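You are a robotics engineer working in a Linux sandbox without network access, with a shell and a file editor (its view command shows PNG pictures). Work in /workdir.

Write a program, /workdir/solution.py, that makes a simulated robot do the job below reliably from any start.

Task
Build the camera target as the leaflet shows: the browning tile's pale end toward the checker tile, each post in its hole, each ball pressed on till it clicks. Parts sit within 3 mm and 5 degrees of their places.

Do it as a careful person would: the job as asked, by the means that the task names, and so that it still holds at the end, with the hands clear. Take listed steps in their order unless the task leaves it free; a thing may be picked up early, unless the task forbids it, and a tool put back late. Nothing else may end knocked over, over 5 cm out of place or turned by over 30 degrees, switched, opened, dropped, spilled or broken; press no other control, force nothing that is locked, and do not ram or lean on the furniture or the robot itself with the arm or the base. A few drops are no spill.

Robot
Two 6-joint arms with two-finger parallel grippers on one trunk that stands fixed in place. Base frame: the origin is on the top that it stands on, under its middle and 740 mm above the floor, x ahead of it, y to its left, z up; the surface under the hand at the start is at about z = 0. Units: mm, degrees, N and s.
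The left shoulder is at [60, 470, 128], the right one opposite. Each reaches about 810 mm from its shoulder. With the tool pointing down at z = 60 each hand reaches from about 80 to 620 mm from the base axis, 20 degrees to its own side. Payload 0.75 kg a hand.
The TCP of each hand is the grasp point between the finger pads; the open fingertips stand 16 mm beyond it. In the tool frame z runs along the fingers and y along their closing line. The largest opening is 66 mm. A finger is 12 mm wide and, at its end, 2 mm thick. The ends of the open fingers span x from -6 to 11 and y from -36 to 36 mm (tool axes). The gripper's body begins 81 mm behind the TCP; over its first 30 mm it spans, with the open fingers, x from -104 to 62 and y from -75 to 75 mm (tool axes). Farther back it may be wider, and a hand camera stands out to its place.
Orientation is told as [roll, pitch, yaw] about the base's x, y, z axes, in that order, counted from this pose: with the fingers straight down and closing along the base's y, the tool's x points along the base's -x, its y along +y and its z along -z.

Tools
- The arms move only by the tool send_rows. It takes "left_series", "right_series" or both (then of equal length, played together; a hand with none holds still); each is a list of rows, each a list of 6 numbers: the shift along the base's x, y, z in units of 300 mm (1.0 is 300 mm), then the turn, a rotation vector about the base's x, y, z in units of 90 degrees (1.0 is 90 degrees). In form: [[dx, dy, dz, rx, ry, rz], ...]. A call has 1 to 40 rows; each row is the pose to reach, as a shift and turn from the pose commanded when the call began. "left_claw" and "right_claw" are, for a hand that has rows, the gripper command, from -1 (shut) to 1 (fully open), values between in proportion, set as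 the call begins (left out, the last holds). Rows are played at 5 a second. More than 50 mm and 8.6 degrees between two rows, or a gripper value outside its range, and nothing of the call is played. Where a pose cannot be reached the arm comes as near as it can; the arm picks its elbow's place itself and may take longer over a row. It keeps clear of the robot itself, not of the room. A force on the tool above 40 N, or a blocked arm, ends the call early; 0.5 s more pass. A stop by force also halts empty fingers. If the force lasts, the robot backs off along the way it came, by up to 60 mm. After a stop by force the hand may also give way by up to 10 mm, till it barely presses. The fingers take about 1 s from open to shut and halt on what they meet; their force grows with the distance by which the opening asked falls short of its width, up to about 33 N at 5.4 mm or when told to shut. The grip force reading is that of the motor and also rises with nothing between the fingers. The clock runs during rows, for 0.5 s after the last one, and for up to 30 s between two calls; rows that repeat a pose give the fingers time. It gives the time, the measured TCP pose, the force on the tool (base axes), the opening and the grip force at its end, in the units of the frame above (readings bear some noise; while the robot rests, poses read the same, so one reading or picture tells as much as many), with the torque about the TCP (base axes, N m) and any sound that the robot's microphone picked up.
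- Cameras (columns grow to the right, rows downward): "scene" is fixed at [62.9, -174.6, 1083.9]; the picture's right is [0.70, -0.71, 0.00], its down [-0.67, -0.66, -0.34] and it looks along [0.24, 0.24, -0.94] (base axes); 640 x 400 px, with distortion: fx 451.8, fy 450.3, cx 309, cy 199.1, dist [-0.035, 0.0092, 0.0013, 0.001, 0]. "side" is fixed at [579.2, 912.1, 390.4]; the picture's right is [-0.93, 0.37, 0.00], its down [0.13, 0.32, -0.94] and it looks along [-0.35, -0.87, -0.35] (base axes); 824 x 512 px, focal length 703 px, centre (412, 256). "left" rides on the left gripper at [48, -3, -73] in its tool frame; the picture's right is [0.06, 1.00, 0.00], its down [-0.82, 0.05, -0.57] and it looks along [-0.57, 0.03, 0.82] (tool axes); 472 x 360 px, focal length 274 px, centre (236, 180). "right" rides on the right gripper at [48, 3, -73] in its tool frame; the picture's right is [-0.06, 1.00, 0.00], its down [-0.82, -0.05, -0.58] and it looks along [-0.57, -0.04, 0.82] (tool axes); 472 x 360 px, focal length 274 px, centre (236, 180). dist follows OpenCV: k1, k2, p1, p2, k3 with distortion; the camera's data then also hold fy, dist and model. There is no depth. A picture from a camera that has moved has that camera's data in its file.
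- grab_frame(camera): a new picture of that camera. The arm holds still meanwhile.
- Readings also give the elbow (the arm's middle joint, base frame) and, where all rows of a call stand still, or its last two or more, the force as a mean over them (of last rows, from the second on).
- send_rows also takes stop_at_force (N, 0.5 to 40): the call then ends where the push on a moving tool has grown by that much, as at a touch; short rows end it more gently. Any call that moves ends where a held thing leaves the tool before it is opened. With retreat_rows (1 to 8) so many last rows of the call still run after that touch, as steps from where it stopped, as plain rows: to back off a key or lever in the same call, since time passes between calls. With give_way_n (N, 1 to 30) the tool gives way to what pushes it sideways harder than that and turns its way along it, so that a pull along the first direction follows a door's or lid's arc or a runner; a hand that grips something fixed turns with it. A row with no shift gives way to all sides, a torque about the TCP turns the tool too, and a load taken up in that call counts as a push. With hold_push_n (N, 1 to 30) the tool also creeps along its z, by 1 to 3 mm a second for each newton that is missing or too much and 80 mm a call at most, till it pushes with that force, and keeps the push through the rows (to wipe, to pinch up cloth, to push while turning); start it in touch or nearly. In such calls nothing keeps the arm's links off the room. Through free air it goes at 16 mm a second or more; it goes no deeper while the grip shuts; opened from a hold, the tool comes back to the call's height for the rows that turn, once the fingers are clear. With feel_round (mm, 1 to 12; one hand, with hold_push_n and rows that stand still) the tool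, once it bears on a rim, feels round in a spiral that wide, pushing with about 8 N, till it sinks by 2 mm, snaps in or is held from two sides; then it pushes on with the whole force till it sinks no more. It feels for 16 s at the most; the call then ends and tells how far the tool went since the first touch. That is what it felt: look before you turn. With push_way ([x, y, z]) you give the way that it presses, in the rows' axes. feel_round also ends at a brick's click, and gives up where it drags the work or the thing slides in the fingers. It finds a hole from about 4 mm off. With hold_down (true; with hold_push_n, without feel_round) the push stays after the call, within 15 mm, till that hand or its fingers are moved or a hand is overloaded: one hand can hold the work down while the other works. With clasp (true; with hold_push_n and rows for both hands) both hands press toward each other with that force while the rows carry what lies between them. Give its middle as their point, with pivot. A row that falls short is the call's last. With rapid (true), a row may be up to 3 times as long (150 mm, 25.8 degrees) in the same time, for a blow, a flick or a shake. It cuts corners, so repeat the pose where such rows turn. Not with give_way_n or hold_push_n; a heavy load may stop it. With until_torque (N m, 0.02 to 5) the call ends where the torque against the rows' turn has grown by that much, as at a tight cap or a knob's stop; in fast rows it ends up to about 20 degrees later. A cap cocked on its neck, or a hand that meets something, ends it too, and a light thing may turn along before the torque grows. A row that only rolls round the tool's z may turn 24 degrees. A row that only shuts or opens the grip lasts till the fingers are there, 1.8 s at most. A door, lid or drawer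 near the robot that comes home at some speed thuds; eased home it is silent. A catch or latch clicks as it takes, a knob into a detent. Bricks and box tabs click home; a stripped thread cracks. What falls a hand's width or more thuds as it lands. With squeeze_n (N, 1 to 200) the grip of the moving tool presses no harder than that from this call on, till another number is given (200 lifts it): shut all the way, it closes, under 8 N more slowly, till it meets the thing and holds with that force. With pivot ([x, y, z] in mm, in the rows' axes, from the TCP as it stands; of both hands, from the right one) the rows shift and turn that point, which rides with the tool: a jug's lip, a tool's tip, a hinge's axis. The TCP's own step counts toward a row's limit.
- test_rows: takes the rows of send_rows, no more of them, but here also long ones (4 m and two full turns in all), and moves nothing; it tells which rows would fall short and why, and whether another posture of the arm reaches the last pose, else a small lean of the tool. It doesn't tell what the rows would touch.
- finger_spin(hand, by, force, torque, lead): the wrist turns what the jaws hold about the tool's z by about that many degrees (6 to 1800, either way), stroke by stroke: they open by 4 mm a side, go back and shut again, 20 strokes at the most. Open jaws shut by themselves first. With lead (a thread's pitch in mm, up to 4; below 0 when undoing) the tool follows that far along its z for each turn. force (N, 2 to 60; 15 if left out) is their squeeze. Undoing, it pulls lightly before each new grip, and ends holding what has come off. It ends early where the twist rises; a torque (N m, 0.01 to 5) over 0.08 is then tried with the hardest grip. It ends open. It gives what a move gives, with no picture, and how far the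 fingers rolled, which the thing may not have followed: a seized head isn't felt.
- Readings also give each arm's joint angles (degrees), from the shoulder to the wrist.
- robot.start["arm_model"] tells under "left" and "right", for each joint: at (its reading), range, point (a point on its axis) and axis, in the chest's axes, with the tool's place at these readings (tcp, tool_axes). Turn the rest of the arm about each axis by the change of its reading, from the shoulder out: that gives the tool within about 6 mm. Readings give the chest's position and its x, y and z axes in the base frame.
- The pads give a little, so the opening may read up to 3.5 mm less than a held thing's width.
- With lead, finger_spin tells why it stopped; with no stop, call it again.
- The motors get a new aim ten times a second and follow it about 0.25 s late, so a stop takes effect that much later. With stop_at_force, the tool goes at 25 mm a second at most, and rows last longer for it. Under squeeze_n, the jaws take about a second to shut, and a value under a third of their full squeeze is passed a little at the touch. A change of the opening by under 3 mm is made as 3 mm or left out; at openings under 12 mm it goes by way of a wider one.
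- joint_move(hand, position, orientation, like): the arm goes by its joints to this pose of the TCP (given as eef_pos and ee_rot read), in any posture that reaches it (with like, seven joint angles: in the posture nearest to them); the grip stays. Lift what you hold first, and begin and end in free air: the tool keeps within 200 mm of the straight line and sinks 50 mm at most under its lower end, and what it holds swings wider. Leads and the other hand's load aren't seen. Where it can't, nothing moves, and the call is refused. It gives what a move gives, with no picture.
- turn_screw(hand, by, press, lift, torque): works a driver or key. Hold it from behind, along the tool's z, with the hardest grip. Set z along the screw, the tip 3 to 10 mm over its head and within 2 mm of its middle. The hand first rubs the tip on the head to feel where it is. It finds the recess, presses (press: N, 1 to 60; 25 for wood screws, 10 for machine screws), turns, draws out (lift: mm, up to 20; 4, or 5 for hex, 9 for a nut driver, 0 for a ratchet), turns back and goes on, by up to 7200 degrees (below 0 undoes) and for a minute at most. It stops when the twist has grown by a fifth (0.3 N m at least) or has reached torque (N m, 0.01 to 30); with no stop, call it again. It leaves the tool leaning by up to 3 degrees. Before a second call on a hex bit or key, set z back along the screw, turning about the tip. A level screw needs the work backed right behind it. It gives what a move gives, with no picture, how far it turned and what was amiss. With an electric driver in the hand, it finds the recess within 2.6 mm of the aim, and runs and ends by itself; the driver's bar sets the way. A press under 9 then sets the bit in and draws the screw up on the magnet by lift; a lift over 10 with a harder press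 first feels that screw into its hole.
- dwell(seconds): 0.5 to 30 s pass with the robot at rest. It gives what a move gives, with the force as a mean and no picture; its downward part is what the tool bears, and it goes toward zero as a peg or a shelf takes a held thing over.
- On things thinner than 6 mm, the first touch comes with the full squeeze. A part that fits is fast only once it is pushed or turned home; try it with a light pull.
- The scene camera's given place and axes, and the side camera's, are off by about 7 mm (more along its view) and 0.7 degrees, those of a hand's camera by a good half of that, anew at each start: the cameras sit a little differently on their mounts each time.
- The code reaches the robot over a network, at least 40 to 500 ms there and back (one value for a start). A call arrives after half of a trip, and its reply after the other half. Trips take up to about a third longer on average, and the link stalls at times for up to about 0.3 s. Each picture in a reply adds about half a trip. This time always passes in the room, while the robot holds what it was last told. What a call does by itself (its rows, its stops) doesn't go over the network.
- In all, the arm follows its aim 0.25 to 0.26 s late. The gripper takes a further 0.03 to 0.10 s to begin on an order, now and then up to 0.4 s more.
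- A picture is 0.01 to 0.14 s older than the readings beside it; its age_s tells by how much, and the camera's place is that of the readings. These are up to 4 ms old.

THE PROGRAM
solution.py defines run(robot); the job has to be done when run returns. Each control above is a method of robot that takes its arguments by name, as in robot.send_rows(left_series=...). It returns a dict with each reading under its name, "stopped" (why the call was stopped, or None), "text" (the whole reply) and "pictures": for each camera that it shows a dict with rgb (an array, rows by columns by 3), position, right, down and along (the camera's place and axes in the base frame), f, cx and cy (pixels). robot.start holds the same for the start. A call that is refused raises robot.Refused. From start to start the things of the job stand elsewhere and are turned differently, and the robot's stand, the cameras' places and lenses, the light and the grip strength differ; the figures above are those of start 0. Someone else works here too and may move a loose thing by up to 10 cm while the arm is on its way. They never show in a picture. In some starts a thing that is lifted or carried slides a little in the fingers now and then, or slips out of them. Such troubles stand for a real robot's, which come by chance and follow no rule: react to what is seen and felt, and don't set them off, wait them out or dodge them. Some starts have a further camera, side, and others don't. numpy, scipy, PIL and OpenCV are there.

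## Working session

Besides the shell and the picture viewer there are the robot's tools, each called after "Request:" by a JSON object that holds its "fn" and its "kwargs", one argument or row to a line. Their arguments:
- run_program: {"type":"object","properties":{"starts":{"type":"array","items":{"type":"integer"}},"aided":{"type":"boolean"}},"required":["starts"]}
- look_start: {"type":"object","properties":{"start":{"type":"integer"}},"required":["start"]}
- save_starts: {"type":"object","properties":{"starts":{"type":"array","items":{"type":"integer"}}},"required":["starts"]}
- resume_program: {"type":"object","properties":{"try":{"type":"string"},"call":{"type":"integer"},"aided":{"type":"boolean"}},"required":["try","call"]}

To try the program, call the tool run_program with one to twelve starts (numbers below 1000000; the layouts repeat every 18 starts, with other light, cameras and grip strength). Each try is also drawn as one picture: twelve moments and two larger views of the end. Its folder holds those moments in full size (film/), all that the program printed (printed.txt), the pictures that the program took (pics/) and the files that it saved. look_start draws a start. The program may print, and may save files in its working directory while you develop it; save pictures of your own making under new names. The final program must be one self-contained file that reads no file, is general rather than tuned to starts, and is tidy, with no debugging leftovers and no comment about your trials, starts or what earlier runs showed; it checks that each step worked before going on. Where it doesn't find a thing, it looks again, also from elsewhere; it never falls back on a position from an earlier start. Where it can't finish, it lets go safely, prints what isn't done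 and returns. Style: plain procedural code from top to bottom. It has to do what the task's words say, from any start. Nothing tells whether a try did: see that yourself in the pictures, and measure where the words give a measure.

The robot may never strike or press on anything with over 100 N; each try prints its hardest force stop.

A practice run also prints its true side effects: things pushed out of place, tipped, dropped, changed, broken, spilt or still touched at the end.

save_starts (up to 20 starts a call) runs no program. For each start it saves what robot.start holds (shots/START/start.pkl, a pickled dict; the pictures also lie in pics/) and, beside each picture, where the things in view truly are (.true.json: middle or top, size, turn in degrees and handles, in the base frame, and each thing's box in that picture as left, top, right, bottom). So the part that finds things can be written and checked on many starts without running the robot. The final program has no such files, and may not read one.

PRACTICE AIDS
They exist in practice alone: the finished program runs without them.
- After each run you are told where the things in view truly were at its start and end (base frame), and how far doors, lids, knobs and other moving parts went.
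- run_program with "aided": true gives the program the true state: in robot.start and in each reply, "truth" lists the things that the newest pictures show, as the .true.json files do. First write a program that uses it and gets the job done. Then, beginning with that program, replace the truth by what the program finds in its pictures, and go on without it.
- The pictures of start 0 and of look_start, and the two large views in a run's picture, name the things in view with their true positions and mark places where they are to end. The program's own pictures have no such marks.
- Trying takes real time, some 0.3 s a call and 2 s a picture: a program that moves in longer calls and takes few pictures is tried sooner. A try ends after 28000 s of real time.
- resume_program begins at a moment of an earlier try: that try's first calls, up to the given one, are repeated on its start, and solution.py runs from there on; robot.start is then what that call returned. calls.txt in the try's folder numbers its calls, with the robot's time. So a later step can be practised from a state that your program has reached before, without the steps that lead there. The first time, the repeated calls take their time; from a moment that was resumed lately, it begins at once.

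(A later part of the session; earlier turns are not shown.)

View /workdir/tmp/m0.png

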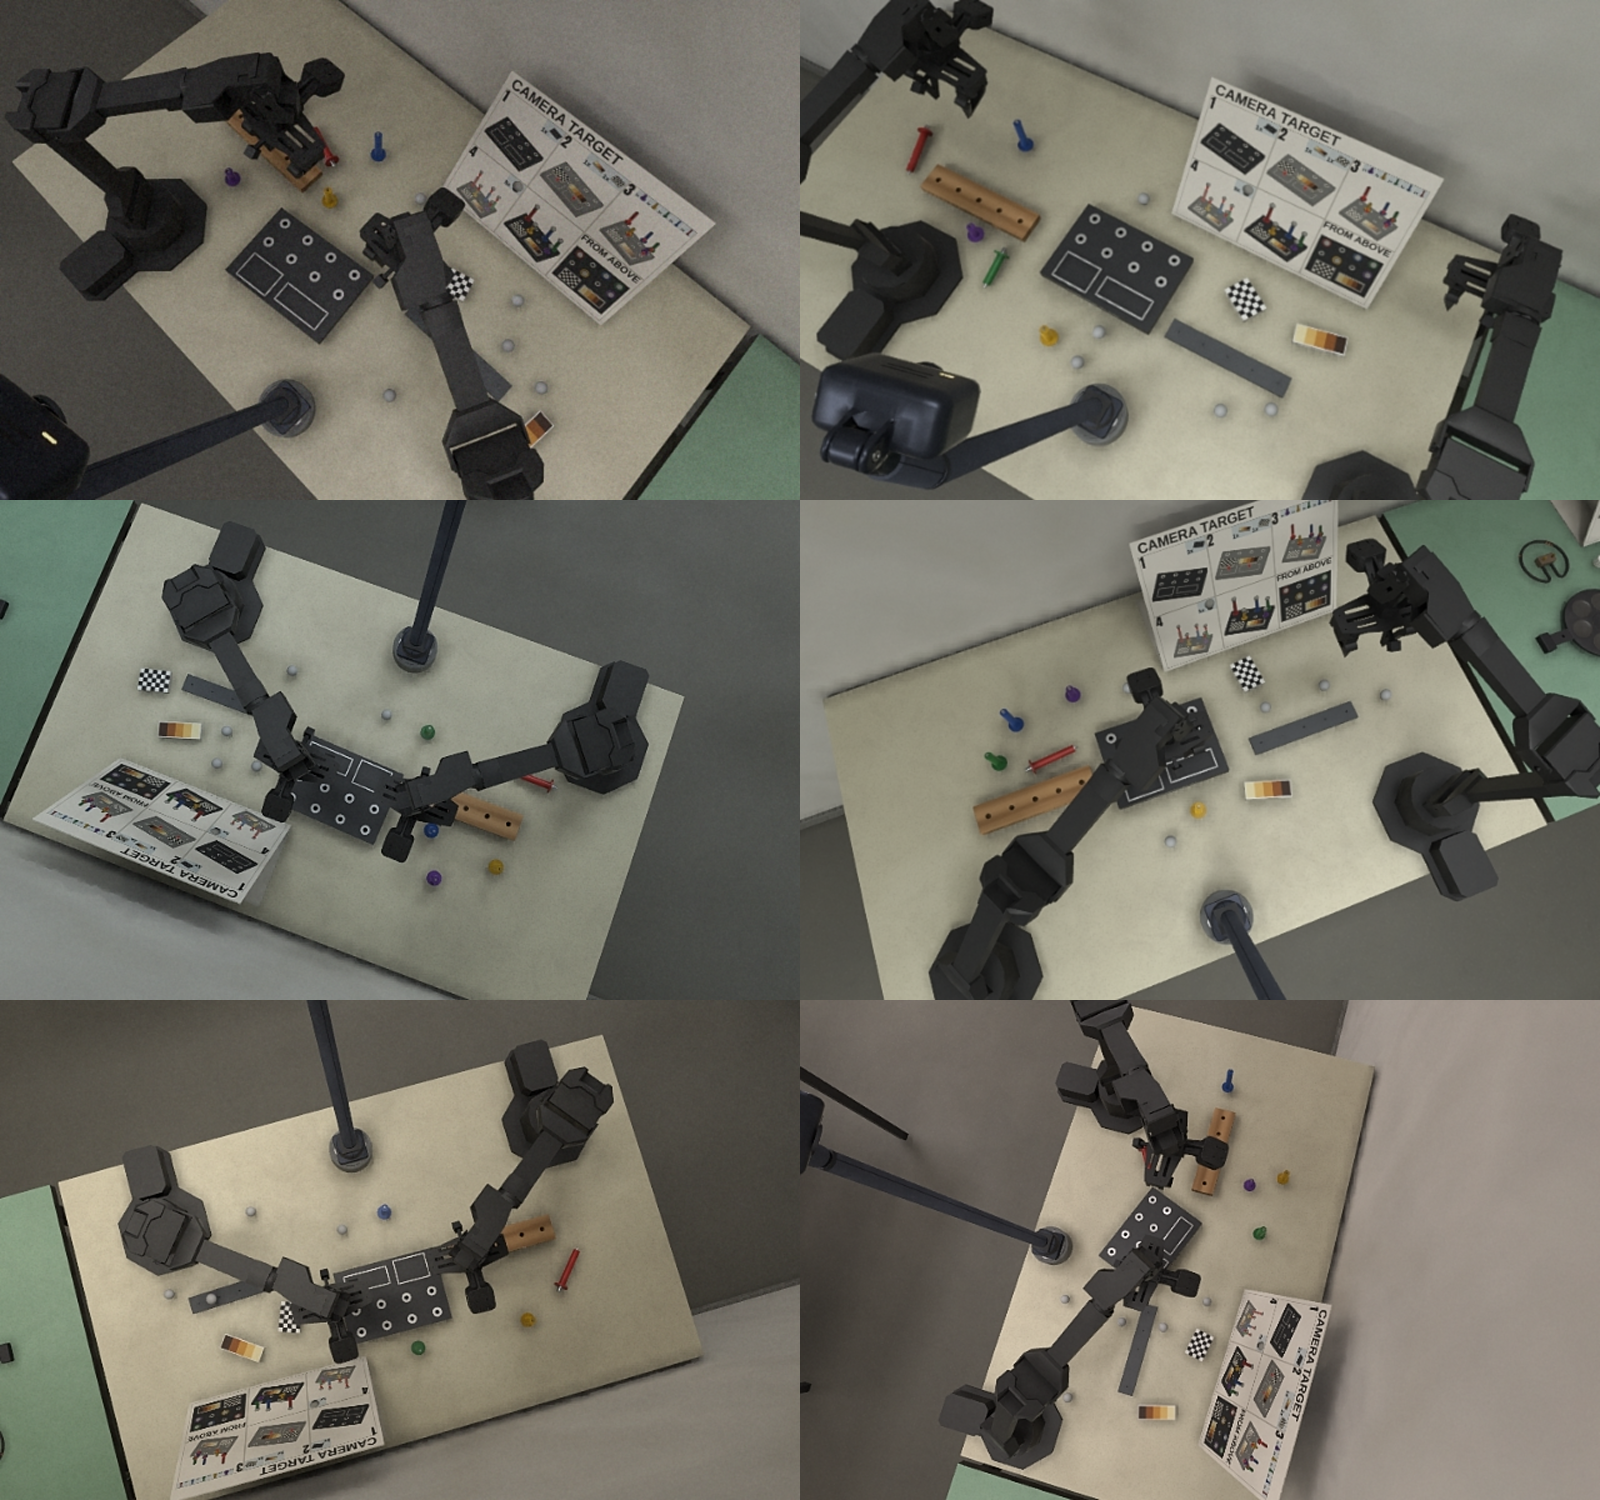

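View /workdir/tmp/m1.png

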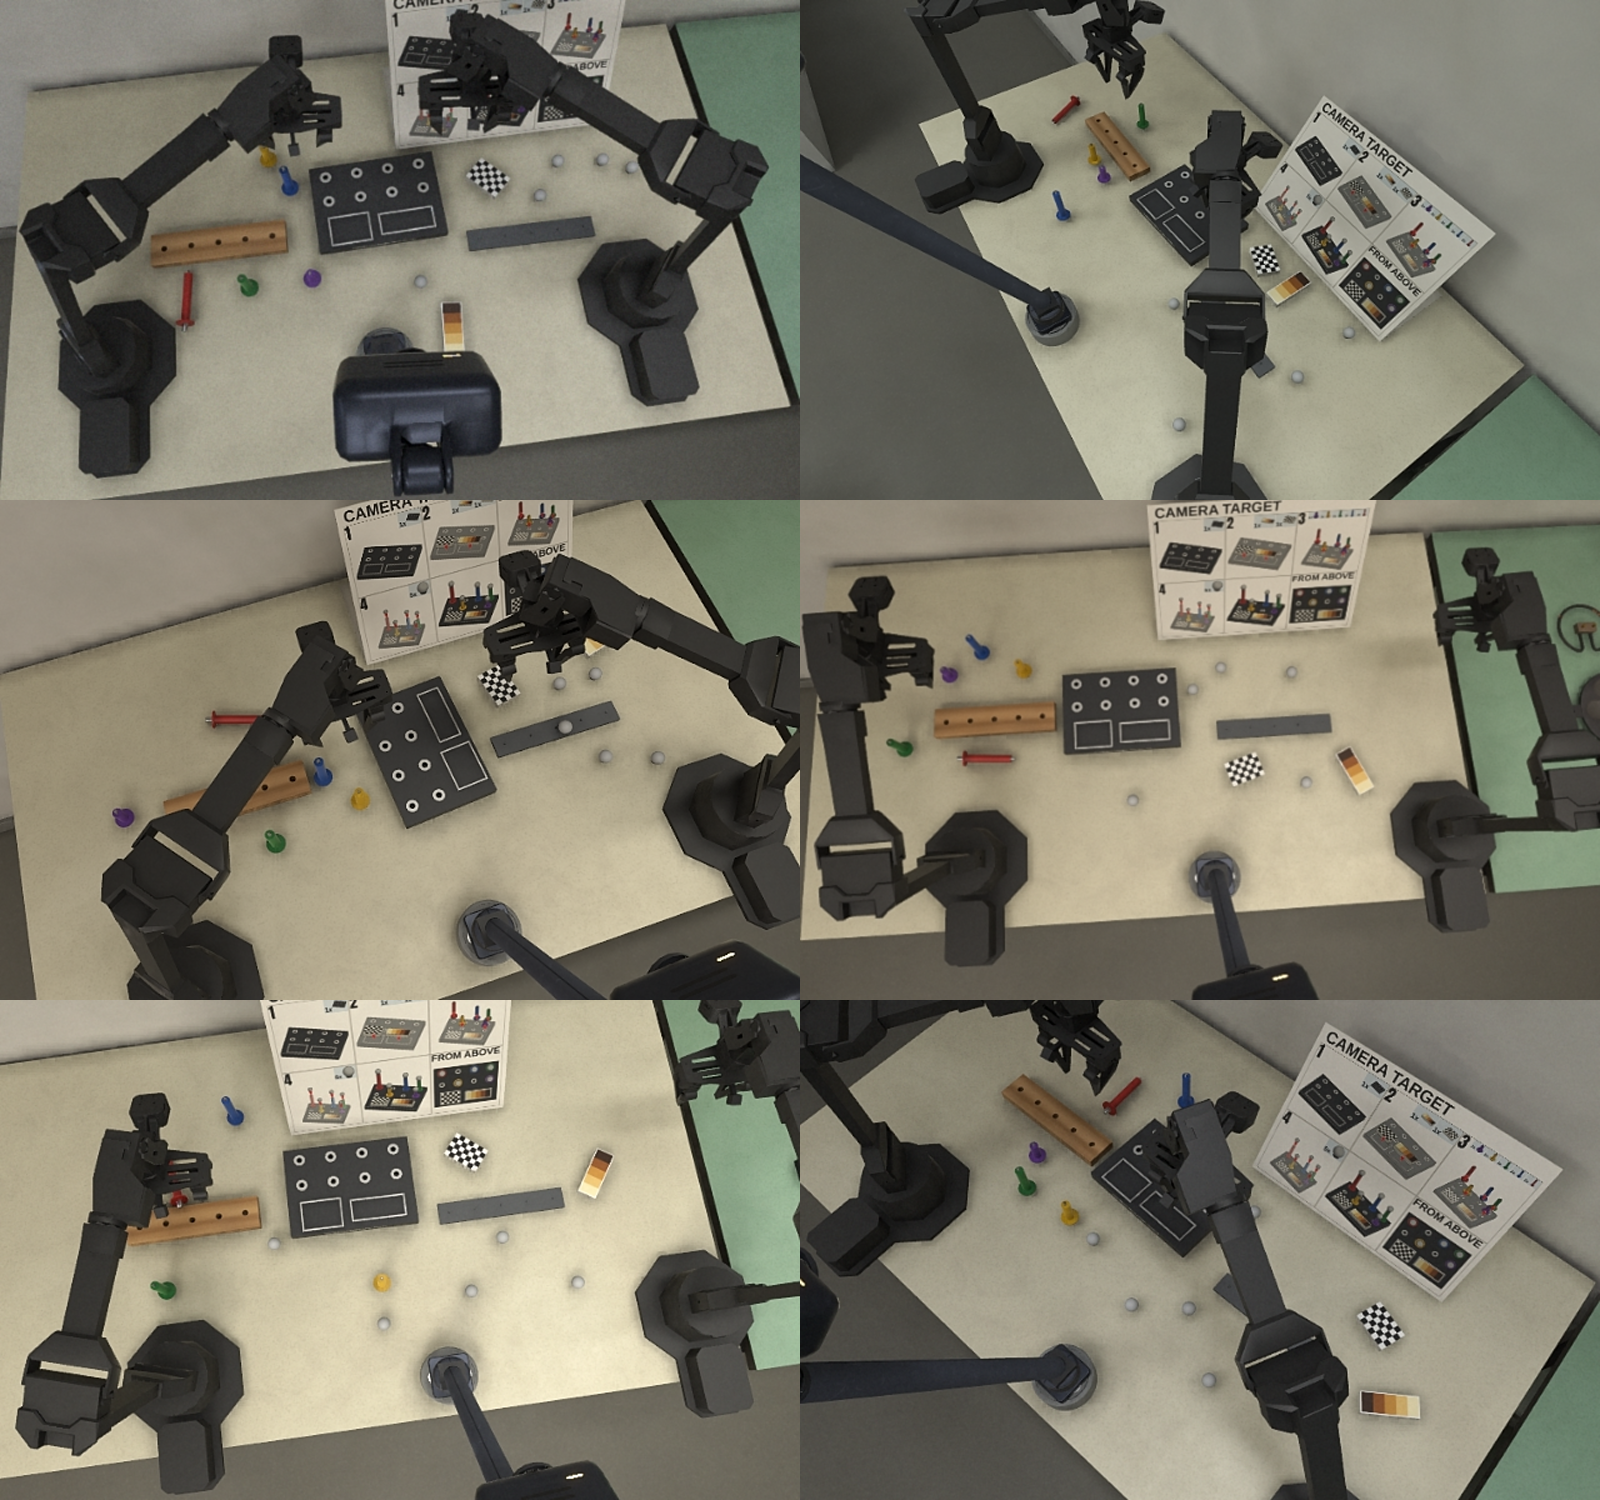

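View /workdir/tmp/m2.png

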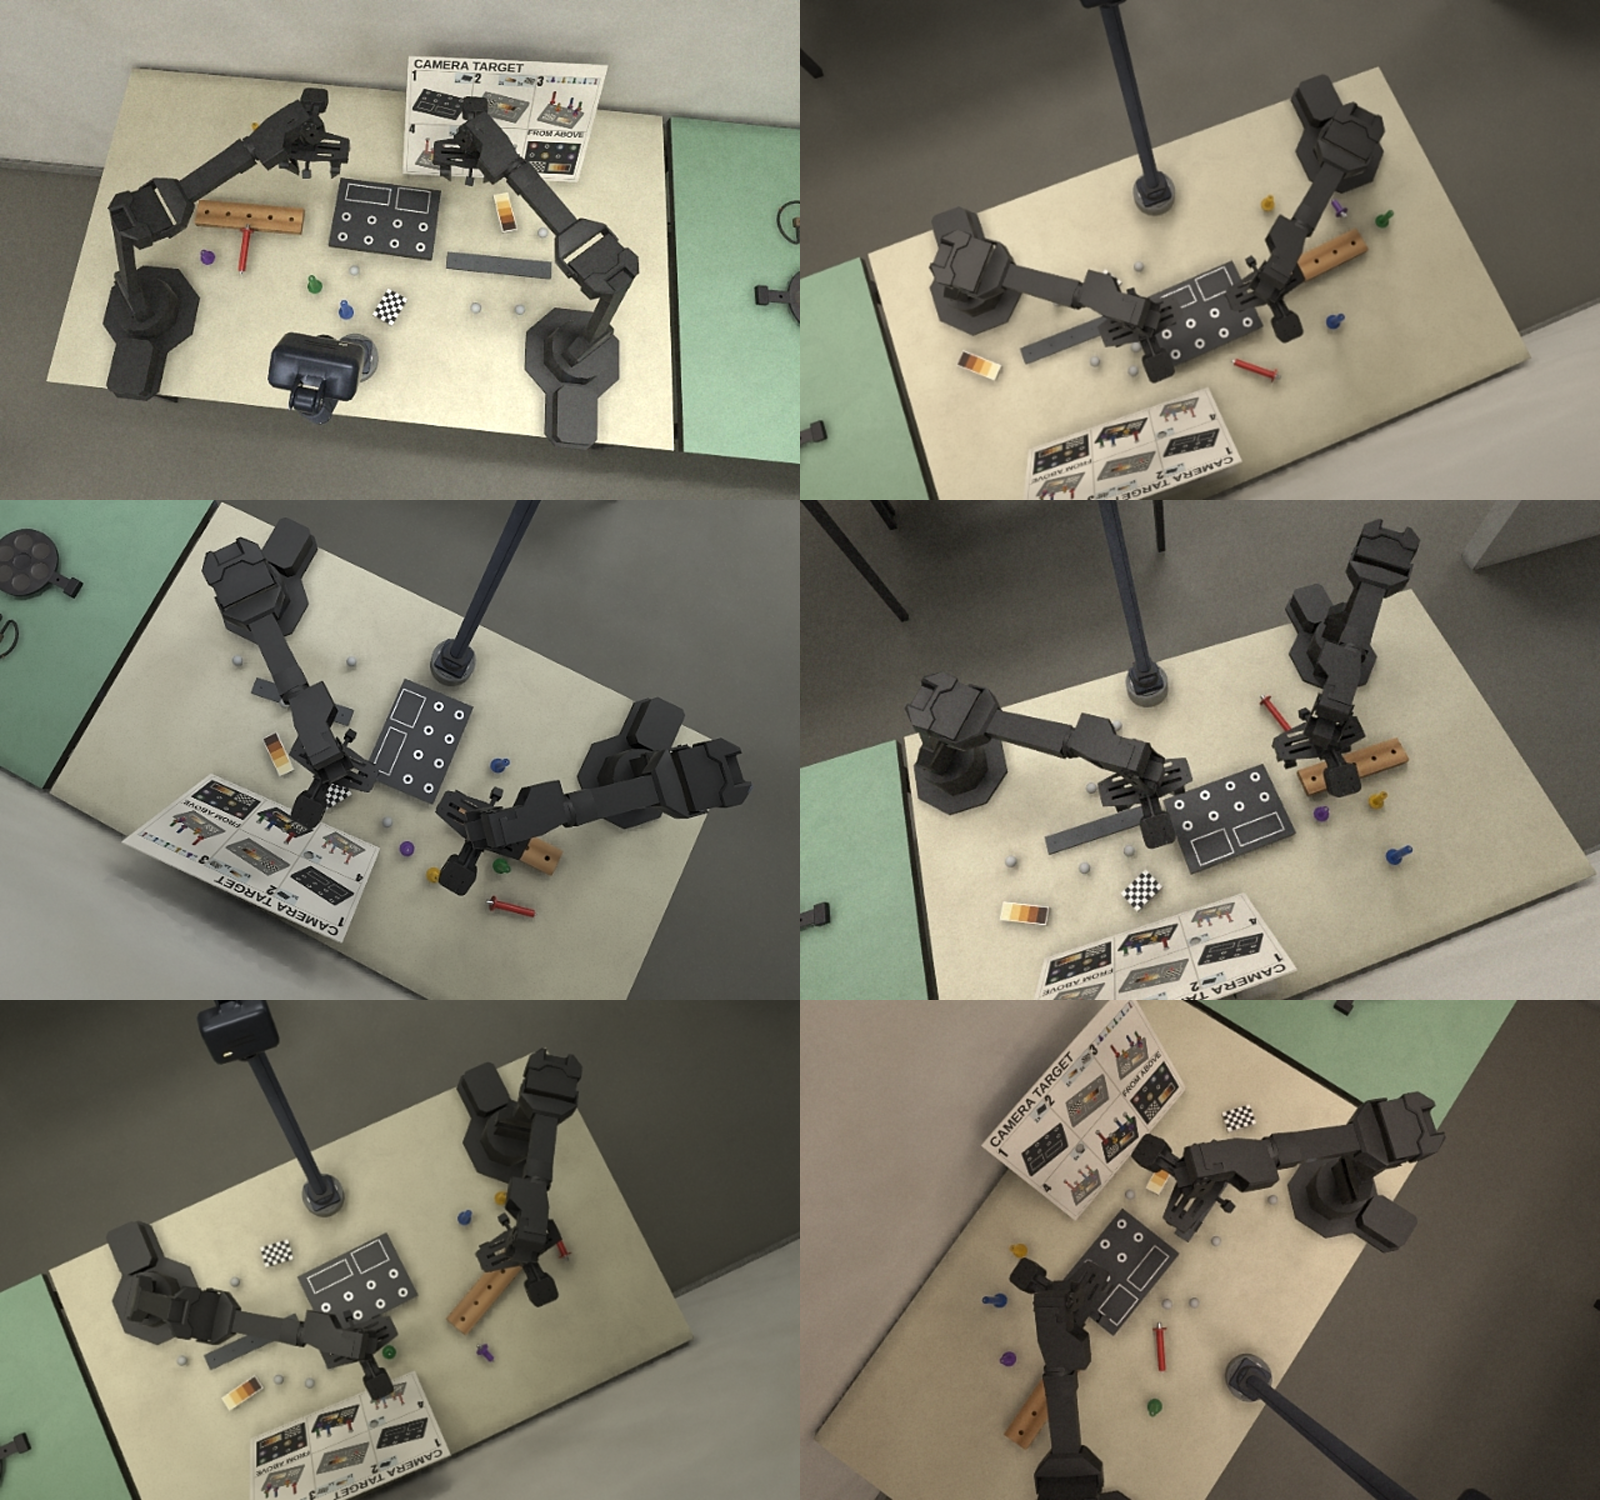

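```bash
cd /workdir; cat > tmp/tab.py <<'E'
import json,glob
for i in range(18):
    T={}
    for f in glob.glob(f'shots/{i}/pics/*.true.json'):
        for t in json.load(open(f))['things']:
            T[(t['name'],tuple(t['centre']))]=t
    s=f'{i}: '
    for k in sorted(T):
        t=T[k];c=t['centre']
        n=t['name'].split()[0][:3]
        if n=='mar': s+=f"o({c[0]:.0f},{c[1]:.0f}{','+str(c[2]) if c[2]!=14 else ''}{' T'+str(t['tilt']) if t['tilt'] else ''}) "
        elif t['name'].endswith(' post'): s+=f"{n}({c[0]:.0f},{c[1]:.0f}{' L'+str(t['yaw']) if t['tilt'] else ''}{' z'+str(t['foot_top_z'][0]) if not t['tilt'] and t['foot_top_z'][0] else ''}) "
        else: s+=f"{n}({c[0]:.0f},{c[1]:.0f},{t['yaw']:.0f}) "
    print(s)
E
python3 tmp/tab.py
```

```text
0: blu(493,249) bro(270,-347,-6) che(391,-56,-75) gre(452,463) lea(624,-110,-90) o(147,-117) o(353,-310) o(370,-215) o(452,-172) o(480,113) peg(300,-150,-90) pos(350,430,-90) pur(237,428) red(427,349 L160.0) tar(193,174,-83) yel(345,245) 
1: blu(406,423) bro(307,-286,-78) che(313,-131,-123) gre(146,321 L-112.0) lea(504,-132,-91) o(63,83) o(107,-183) o(130,77) o(150,-260) o(410,142) peg(200,-150,-90) pos(250,430,-90) pur(186,393) red(291,617 L-75.0) tar(258,114,-92) yel(78,153) 
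2: blu(372,175) bro(359,-435,-73) che(272,-534,104) gre(168,92) lea(563,-332,-91) o(142,-246) o(163,-8) o(323,-333) o(374,-241) o(399,-327) peg(250,-350,-90) pos(300,230,-90) pur(468,216) red(187,348 L-1.0) tar(355,-49,-93) yel(398,336) 
3: blu(521,274) bro(202,-174,-107) che(455,-232,-174) gre(451,330) lea(625,-274,-89) o(173,50) o(304,-494) o(369,-238) o(371,-378) o(516,23) peg(300,-300,-90) pos(350,280,-90) pur(542,140) red(423,224 L7.0) tar(354,4,-91) yel(212,-24) 
4: blu(162,36) bro(377,-364,-126) che(339,-239,159) gre(486,25) lea(565,-307,-91) o(76,-264) o(175,-70) o(212,-495) o(249,-402,22.0) o(308,-150) peg(247,-337,-88) pos(300,280,-90) pur(398,202) red(408,413 L-132.0) tar(355,1,-91) yel(494,287) 
5: blu(338,578) bro(392,-339,-165) che(453,-145,79) gre(530,184) lea(620,-184,-92) o(76,-127) o(161,-367) o(240,-143) o(349,-128) o(442,-31) peg(300,-200,-90) pos(350,380,-90) pur(471,309) red(181,295 L29.0) tar(250,90,69) yel(555,353) 
6: blu(345,140) bro(38,-125,-5) che(320,-238,43) gre(157,228) lea(506,-280,-89) o(130,-80) o(271,-330) o(307,-520) o(330,-467) o(338,-380) peg(200,-300,-90) pos(250,280,-90) pur(160,114) red(149,343 L86.0) tar(296,-21,-88) yel(410,178) 
7: blu(132,239) bro(452,-201,1) che(453,-116,68) gre(446,406) lea(624,-184,-90) o(104,-311) o(226,-100) o(236,-168) o(340,-360) o(486,-348) peg(300,-200,-90) pos(350,380,-90) pur(267,290) red(296,577 L-66.0) tar(384,88,-85) yel(276,359) 
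8: blu(338,178) bro(445,-407,-74) che(411,-182,12) gre(248,287) lea(627,-173,-90) o(188,-397) o(220,-310) o(292,-261,22.0) o(377,-362) o(379,-290) peg(300,-250,-90) pos(350,330,-90) pur(373,526) red(495,296 L-16.0) tar(333,-7,5) yel(277,129) 
9: blu(502,459) bro(194,-304,24) che(212,-79,-72) gre(299,617) lea(608,-128,-89) o(163,151) o(176,-202) o(389,14) o(415,-198) o(434,-48) peg(300,-150,-90) pos(350,430,-90) pur(454,527) red(269,448 L-3.0) tar(353,167,-90) yel(454,369) 
10: blu(546,332) bro(336,-340,-34) che(412,-101,-129) gre(223,488) o(108,101) o(134,-263) o(145,-66) o(237,-140) o(284,283) peg(300,-150,-90) pos(350,430,-90) pur(418,594) red(432,461 L100.0) tar(374,129,-91) yel(182,94) 
11: blu(546,211) bro(312,-425,125) che(413,-339,71) gre(204,307) lea(617,-187,-90) o(151,-179) o(164,5) o(210,141) o(223,-74) o(441,-43) peg(300,-200,-90) pos(350,380,-90) pur(266,344) red(477,319 L97.0) tar(382,114,-93) yel(214,204) 
12: blu(101,33) bro(379,-306,-164) che(124,-63,-24) gre(152,110) lea(564,-263,-87) o(141,-252) o(148,-350) o(200,27) o(250,-487) o(337,-396) peg(250,-300,-90) pos(305,287,-89) pur(194,364) red(223,284 L-90.0) tar(334,-30,88) yel(519,303) 
13: blu(442,270) bro(234,-517,-133) che(169,-191,-60) gre(265,484) lea(556,-267,-93) o(153,-98) o(162,-302) o(323,-269) o(328,-172) o(375,-196) peg(250,-300,-90) pos(297,294,-86) pur(196,401 L-72.0) red(474,62 L-42.0) tar(311,-6,-88) yel(124,244) 
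14: blu(165,196) bro(368,-256,-127) che(389,-105,149) gre(362,297) lea(559,-158,-86) o(101,-209) o(150,-365) o(219,-446) o(258,-297,22.0) o(390,33) peg(235,-268,-82) pos(300,280,-90) pur(422,98) red(432,359 L-168.0) tar(196,12,4) yel(446,176) 
15: blu(564,368) bro(424,-392,66) che(456,-153,-64) gre(263,397) lea(620,-166,-91) o(77,-98) o(208,-195) o(311,-398) o(370,-155) o(375,-253) peg(300,-200,-90) pos(350,380,-90) pur(429,263) red(171,267 L106.0) tar(369,70,92) yel(443,389) 
16: blu(194,287) bro(351,-369,100) che(80,-161,-98) gre(409,-14) lea(562,-191,-92) o(102,-280) o(221,-469) o(358,-278) o(378,-153) o(397,-215) peg(250,-300,-90) pos(370,269,-65) pur(508,194 L-67.0) red(334,471 L-93.0) tar(235,-16,-88) yel(187,390) 
17: blu(563,172) bro(422,-280,-85) che(346,-498,-129) gre(137,169) lea(608,-293,-95) o(171,-373) o(191,-71) o(228,-217) o(240,-34) o(456,-198) peg(300,-300,-90) pos(350,280,-90) pur(468,267) red(197,56 L-143.0) tar(376,-34,-95) yel(591,53) 
```

```bash
cd /workdir; cat > tmp/leaf.py <<'E'
import pickle,numpy as np,cv2,json
S={i:pickle.load(open(f'shots/{i}/start.pkl','rb')) for i in range(18)}
im=S[0]['pictures']['side']['rgb']
cv2.imwrite('tmp/a.png',cv2.resize(im[180:512,200:620,::-1],None,fx=3.6,fy=3.6,interpolation=cv2.INTER_CUBIC))
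ims=[S[i]['pictures']['right']['rgb'] for i in range(18)]
m=np.vstack([np.hstack(ims[4*j:4*j+4]) for j in range(4)])
cv2.imwrite('tmp/b.png',m[...,::-1])
for i in S:
    print(i,[ (c,S[i]['pictures'][c]['f']) for c in S[i]['pictures']], S[i]['pictures']['side']['position'])
E
python3 tmp/leaf.py
```

```text
0 [('scene', 451.8), ('right', 273.8), ('left', 273.8), ('side', 703.4)] [579.2 912.1 390.4]
1 [('scene', 521.6), ('right', 273.8), ('left', 273.8), ('side', 680.0)] [-146.7 1069.   509.8]
2 [('scene', 521.6), ('right', 273.8), ('left', 273.8), ('side', 678.2)] [   96.1 -1025.7   363.9]
3 [('scene', 421.6), ('right', 273.8), ('left', 273.8), ('side', 703.4)] [ -259.6 -1188.2   543.3]
4 [('scene', 521.6), ('right', 273.8), ('left', 273.8), ('side', 703.4)] [-611.7  859.8  704.6]
5 [('scene', 332.4), ('right', 273.8), ('left', 273.8), ('side', 678.8)] [ -2.5 972.6 558.2]
6 [('scene', 483.3), ('right', 273.8), ('left', 273.8), ('side', 703.4)] [ -245.5 -1260.2   568.4]
7 [('scene', 380.9), ('right', 273.8), ('left', 273.8), ('side', 575.8)] [ 504.7 1005.6  561.5]
8 [('scene', 521.6), ('right', 273.8), ('left', 273.8), ('side', 703.4)] [-340.1  764.4  458.2]
9 [('scene', 471.3), ('right', 273.8), ('left', 273.8), ('side', 703.4)] [-380.8 1291.6  462.8]
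10 [('scene', 517.6), ('right', 273.8), ('left', 273.8), ('side', 703.4)] [ 325.4 1094.2  357. ]
11 [('scene', 501.8), ('right', 273.8), ('left', 273.8), ('side', 689.8)] [ 152.4 -956.8  444.8]
12 [('scene', 521.6), ('right', 273.8), ('left', 273.8), ('side', 703.4)] [463.1 827.7 447.5]
13 [('scene', 518.2), ('right', 273.8), ('left', 273.8), ('side', 703.4)] [-760.5 -848.8  670.2]
14 [('scene', 402.3), ('right', 273.8), ('left', 273.8), ('side', 703.4)] [-170.3 -474.9  957.3]
15 [('scene', 399.9), ('right', 273.8), ('left', 273.8), ('side', 703.4)] [-178.1 -820.5  500.2]
16 [('scene', 498.7), ('right', 273.8), ('left', 273.8), ('side', 703.4)] [ -108.7 -1079.1   862.2]
17 [('scene', 379.8), ('right', 273.8), ('left', 273.8), ('side', 669.4)] [-181.8  655.3  409.1]
```

View /workdir/tmp/a.png

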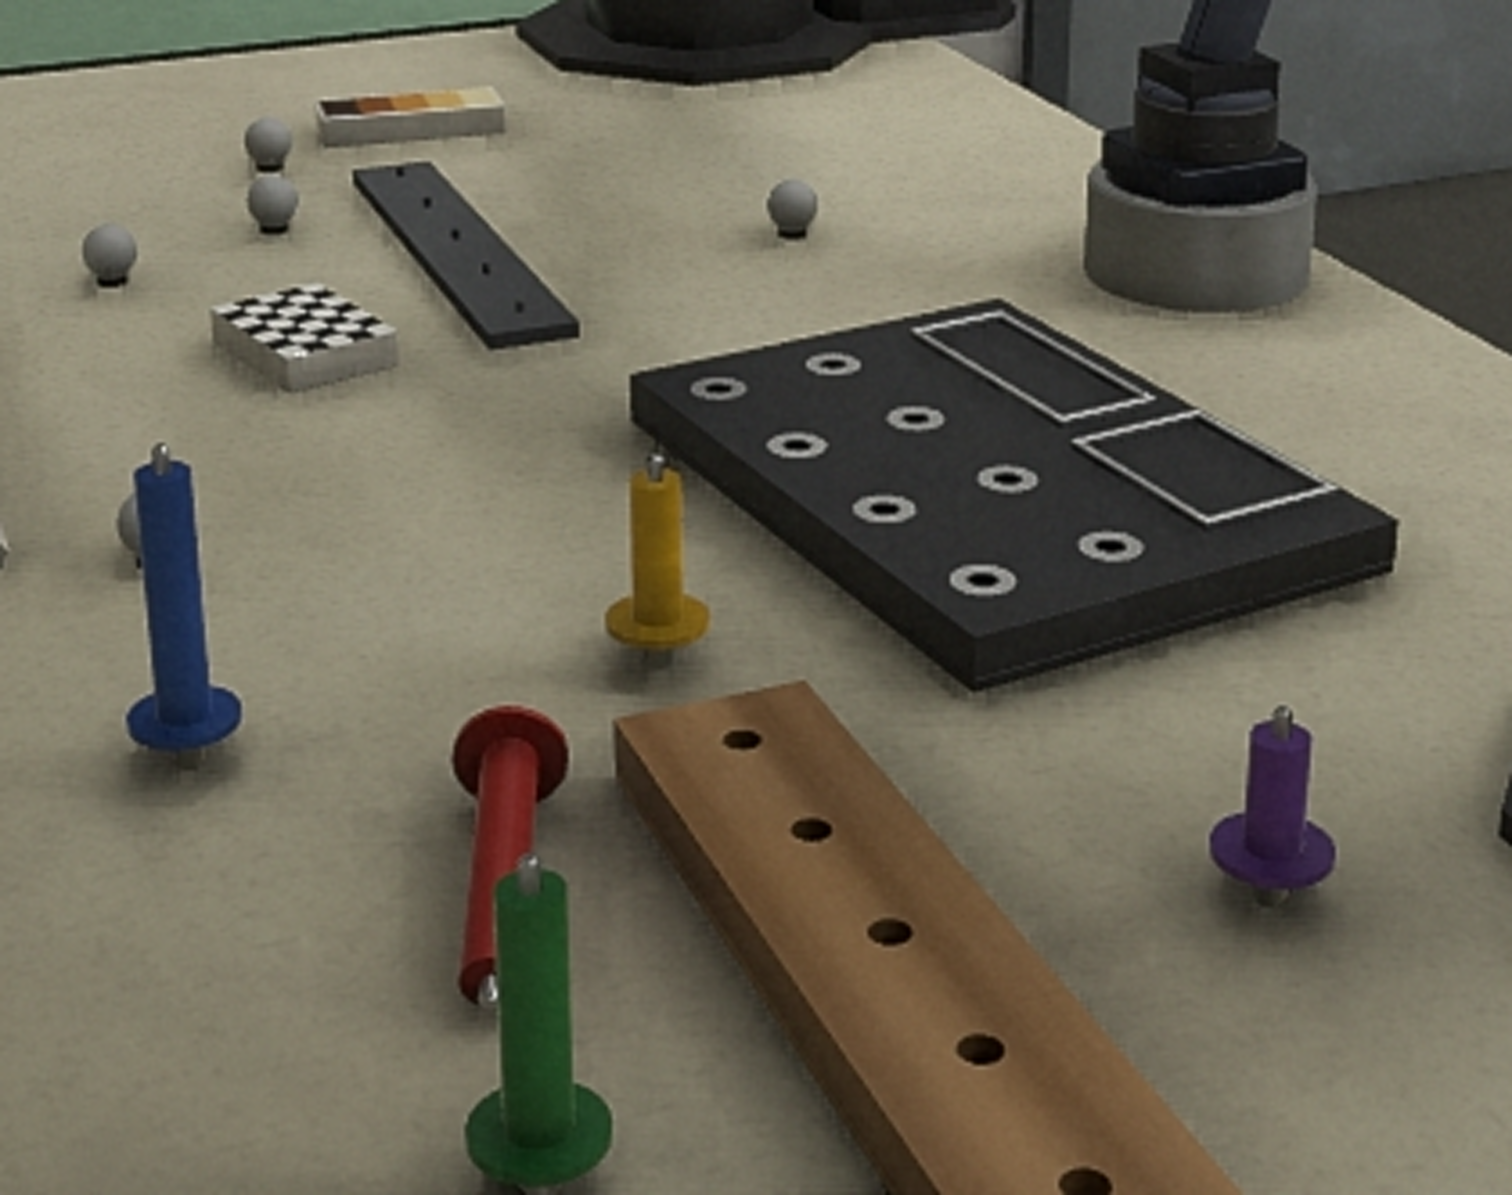

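View /workdir/tmp/b.png

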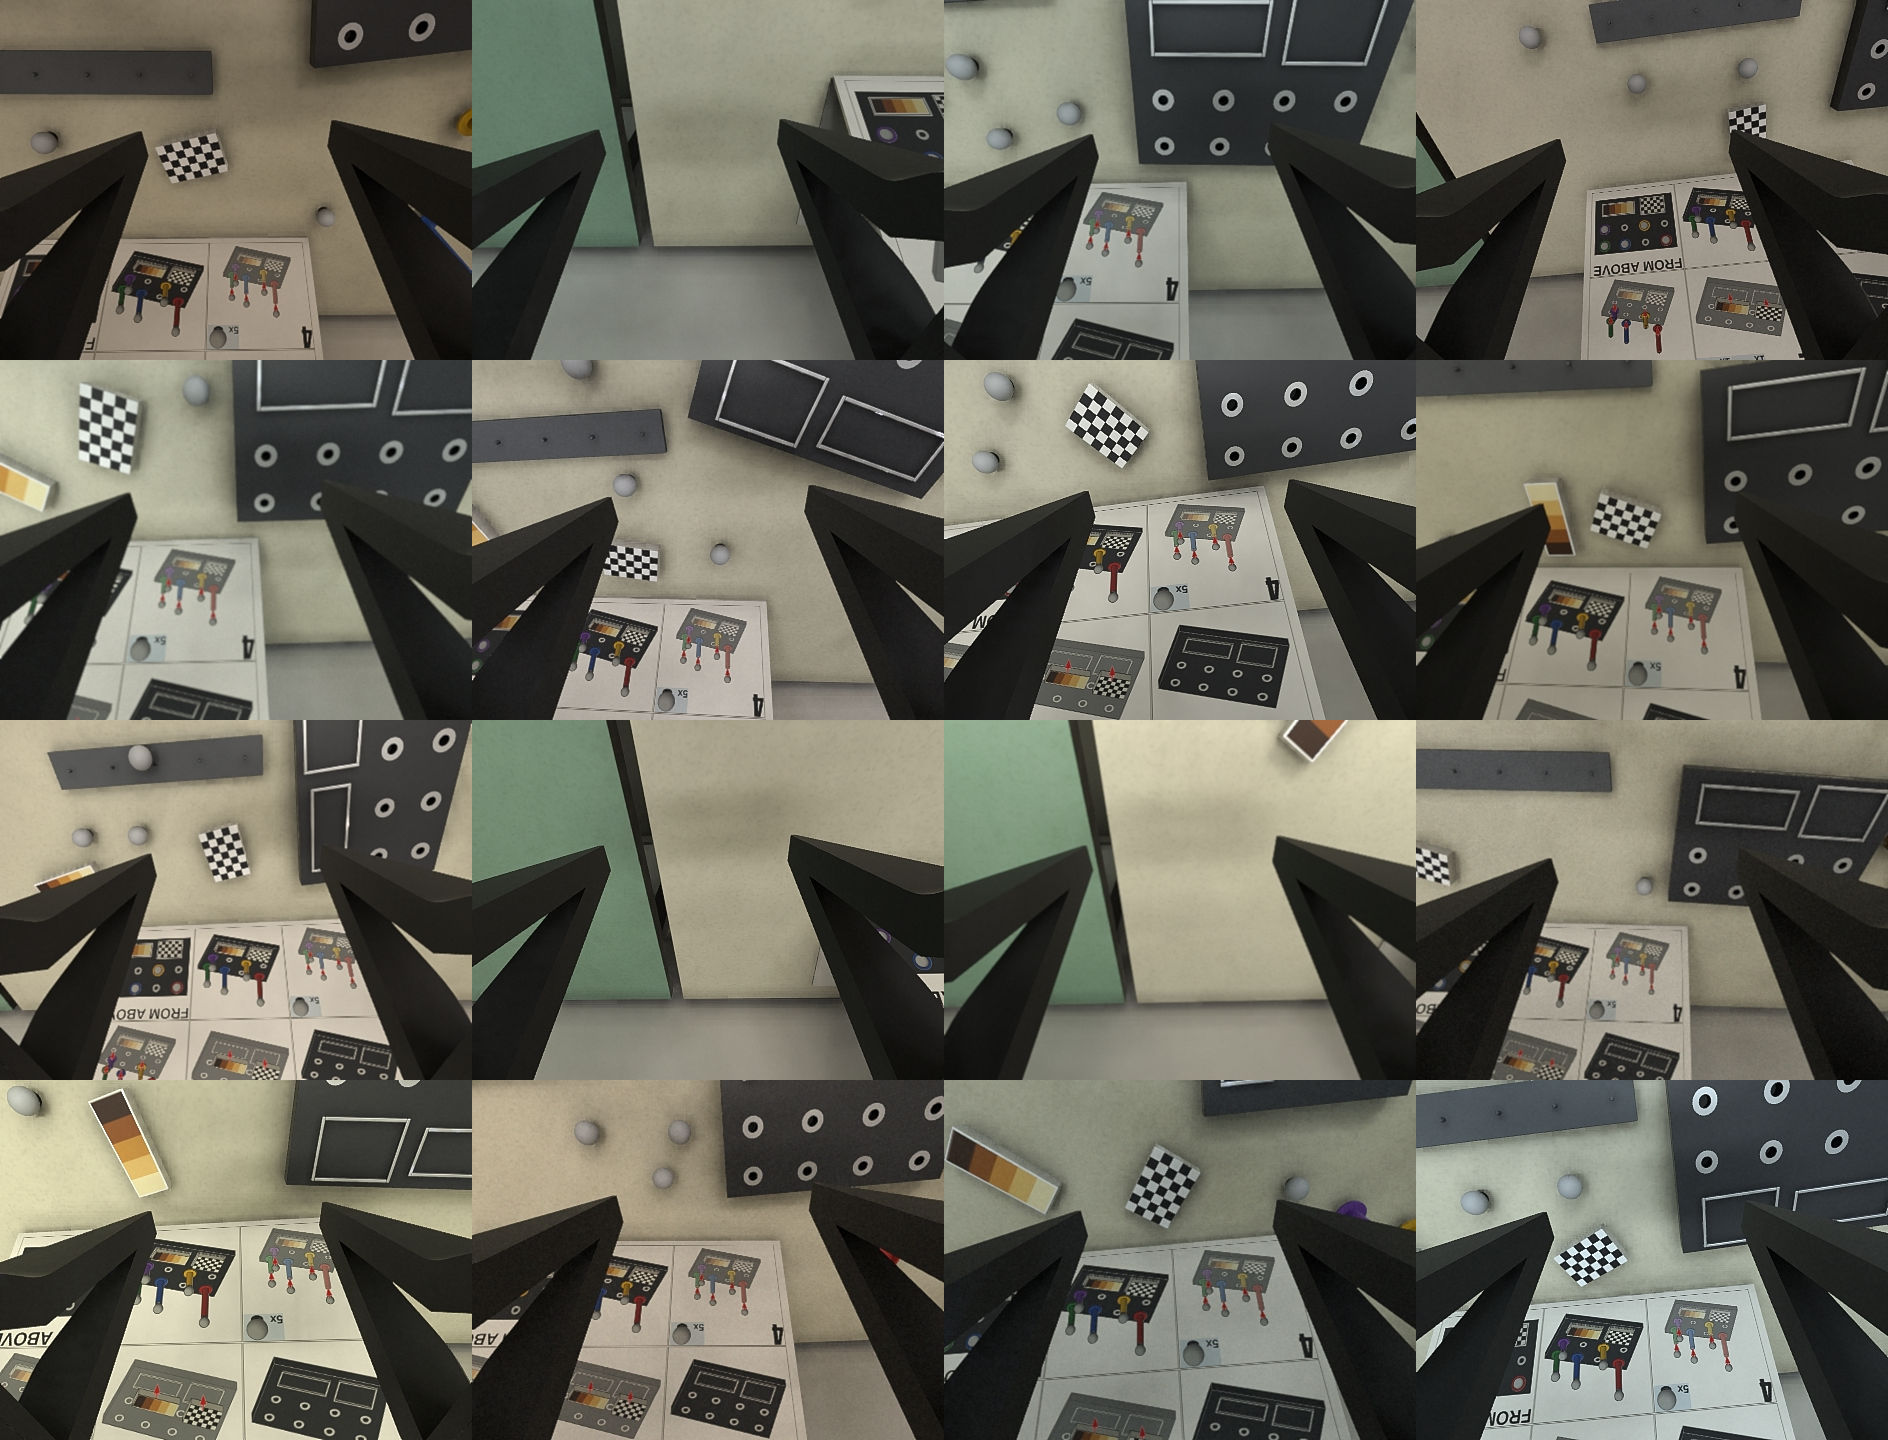

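Request:
{"fn": "look_start", "kwargs": {
  "start": 1
}}

```text
clock: 0.0
left_eef_pos: [291.9, 408.4, 306.4]
left_ee_rot: [0.3, 0.9, 0.0]
left_force: [-0.9, 0.6, -0.4]
left_ft_torque: [-0.01, -0.01, -0.03]
left_grip_width: 66.1
left_grasp_force: 0.0
left_joint angles: [14.9, -20.0, 0.0, 95.4, 0.0, 105.7, 14.8]
left_elbow: [15.0, 482.0, 429.9]
right_eef_pos: [394.5, -469.9, 202.0]
right_ee_rot: [-0.1, 1.2, -0.1]
right_force: [0.4, -0.2, -0.4]
right_ft_torque: [0.0, -0.02, 0.04]
right_grip_width: 66.1
right_grasp_force: 0.0
right_joint angles: [0.1, -3.7, 0.0, 99.4, -0.1, 85.6, 0.2]
right_elbow: [100.1, -469.9, 431.1]
chest position: [0.1, 0.0, 128.0]
chest axes: [[1.0, 0.0, 0.0], [0.0, 1.0, 0.0], [0.0, 0.0, 1.0]]
pictures: runs/002_start1/pics/000_scene.png, runs/002_start1/pics/000_right.png, runs/002_start1/pics/000_left.png, runs/002_start1/pics/000_side.png
```

View /workdir/runs/002_start1/pics/000_side.png

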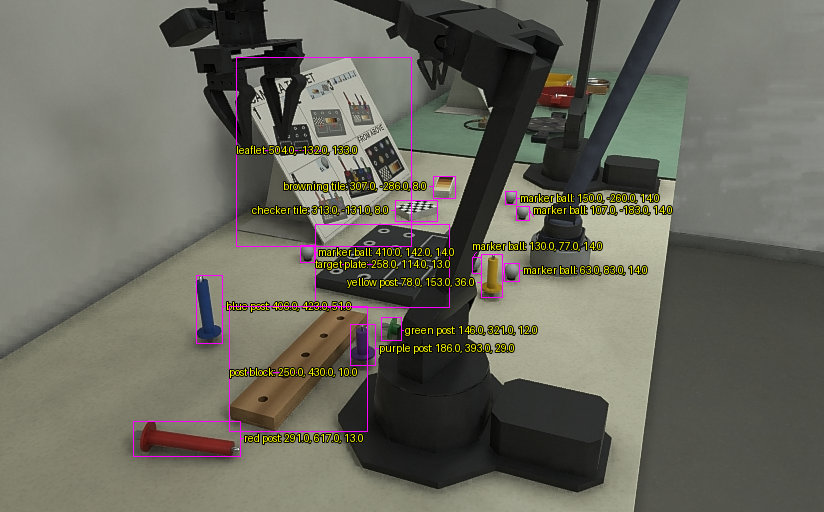

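View /workdir/runs/002_start1/pics/000_scene.png

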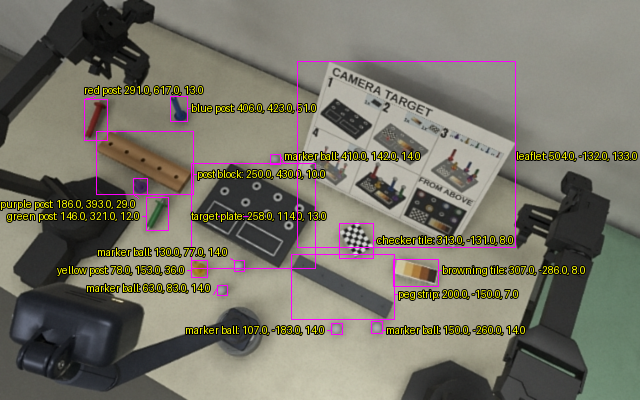

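```bash
cd /workdir; mkdir -p dev; cat > solution.py <<'E'
import numpy as np, pickle, time, sys, os
from scipy.spatial.transform import Rotation as Ro
R0=np.diag([-1.,1,-1])
def rot(rpy): return Ro.from_euler('xyz',rpy,degrees=True).as_matrix()@R0
def run(robot):
    log=[]
    st=robot.start
    print([k for k in dir(robot) if not k.startswith('_')], sys.version, os.cpu_count())
    cmd={h:[np.array(st[h+'_eef_pos']),rot(st[h+'_ee_rot'])] for h in('left','right')}
    def go(h,p,R,speed=30,**kw):
        p=np.array(p,float)
        d=p-cmd[h][0]; rv=Ro.from_matrix(R@cmd[h][1].T).as_rotvec(degrees=True)
        n=int(max(1,np.ceil(np.linalg.norm(d)/speed),np.ceil(np.linalg.norm(rv)/7)))
        rows=[list(d*k/n/300)+list(rv*k/n/90) for k in range(1,n+1)]
        t=time.time()
        r=robot.send_rows(**{h+'_series':rows},**kw)
        cmd[h]=[p,R]
        print('GO',h,p,'n',n,'real',round(time.time()-t,2),'clock',r['clock'],r[h+'_eef_pos'],r[h+'_ee_rot'],r[h+'_force'],r['stopped'],list(r['pictures']))
        return r
    def pic(c,tag):
        t=time.time()
        r=robot.grab_frame(camera=c)
        print('PIC',tag,round(time.time()-t,2),r['clock'])
        log.append((tag,c,{h:[cmd[h][0].copy(),cmd[h][1].copy()] for h in cmd},r))
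        return r
    r=go('left',[300,400,250],rot([0,0,0])); print(r['text']); print(r.keys())
    r=go('left',[330,167,200],rot([0,0,0]))
    r=pic('left','a'); print(r['text']); print(r.keys())
    print(robot.test_rows(left_series=[[0,0,0,0,0,0],[1.5,0,0,0,0,0]]))
    go('left',[330,167,120],rot([0,0,0])); pic('left','b')
    go('left',[330,167,70],rot([0,0,0])); pic('left','c')
    go('left',[330,167,150],rot([0,0,-45])); pic('left','d')
    go('left',[330,167,150],rot([0,0,-90])); pic('left','e')
    go('left',[330,167,150],rot([0,0,45])); pic('left','f')
    go('left',[330,167,150],rot([0,0,0]))
    go('left',[400,167,150],rot([0,25,0])); pic('left','g')
    go('left',[454,369,150],rot([0,0,0])); pic('left','h')
    go('left',[430,369,110],rot([0,-20,0])); pic('left','i')
    go('left',[269,448,150],rot([0,0,0]))
    go('left',[269,448,80],rot([0,0,0])); pic('left','j')
    go('left',[269,448,60],rot([0,0,90])); pic('left','k')
    go('left',[269,448,200],rot([0,0,0]))
    go('right',[394,-470,300],rot([0,0,0]))
    go('right',[400,-200,250],rot([0,-20,0])); pic('right','l')
    go('right',[440,-240,170],rot([0,-10,0])); pic('right','m')
    go('right',[400,-128,250],rot([0,-20,0])); pic('right','n')
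    go('right',[300,-128,200],rot([0,0,0]))
    go('right',[176,-202,100],rot([0,0,0]))
    go('right',[176,-202,50],rot([0,0,0])); pic('right','o')
    go('right',[212,-79,100],rot([0,0,18]))
    go('right',[212,-79,50],rot([0,0,18])); pic('right','p')
    go('right',[212,-79,150],rot([0,0,18]),right_claw=-1); pic('right','q')
    pic('scene','s'); pic('side','t')
    pickle.dump(log,open('log.pkl','wb'))
E
```

```text
(no output)
```

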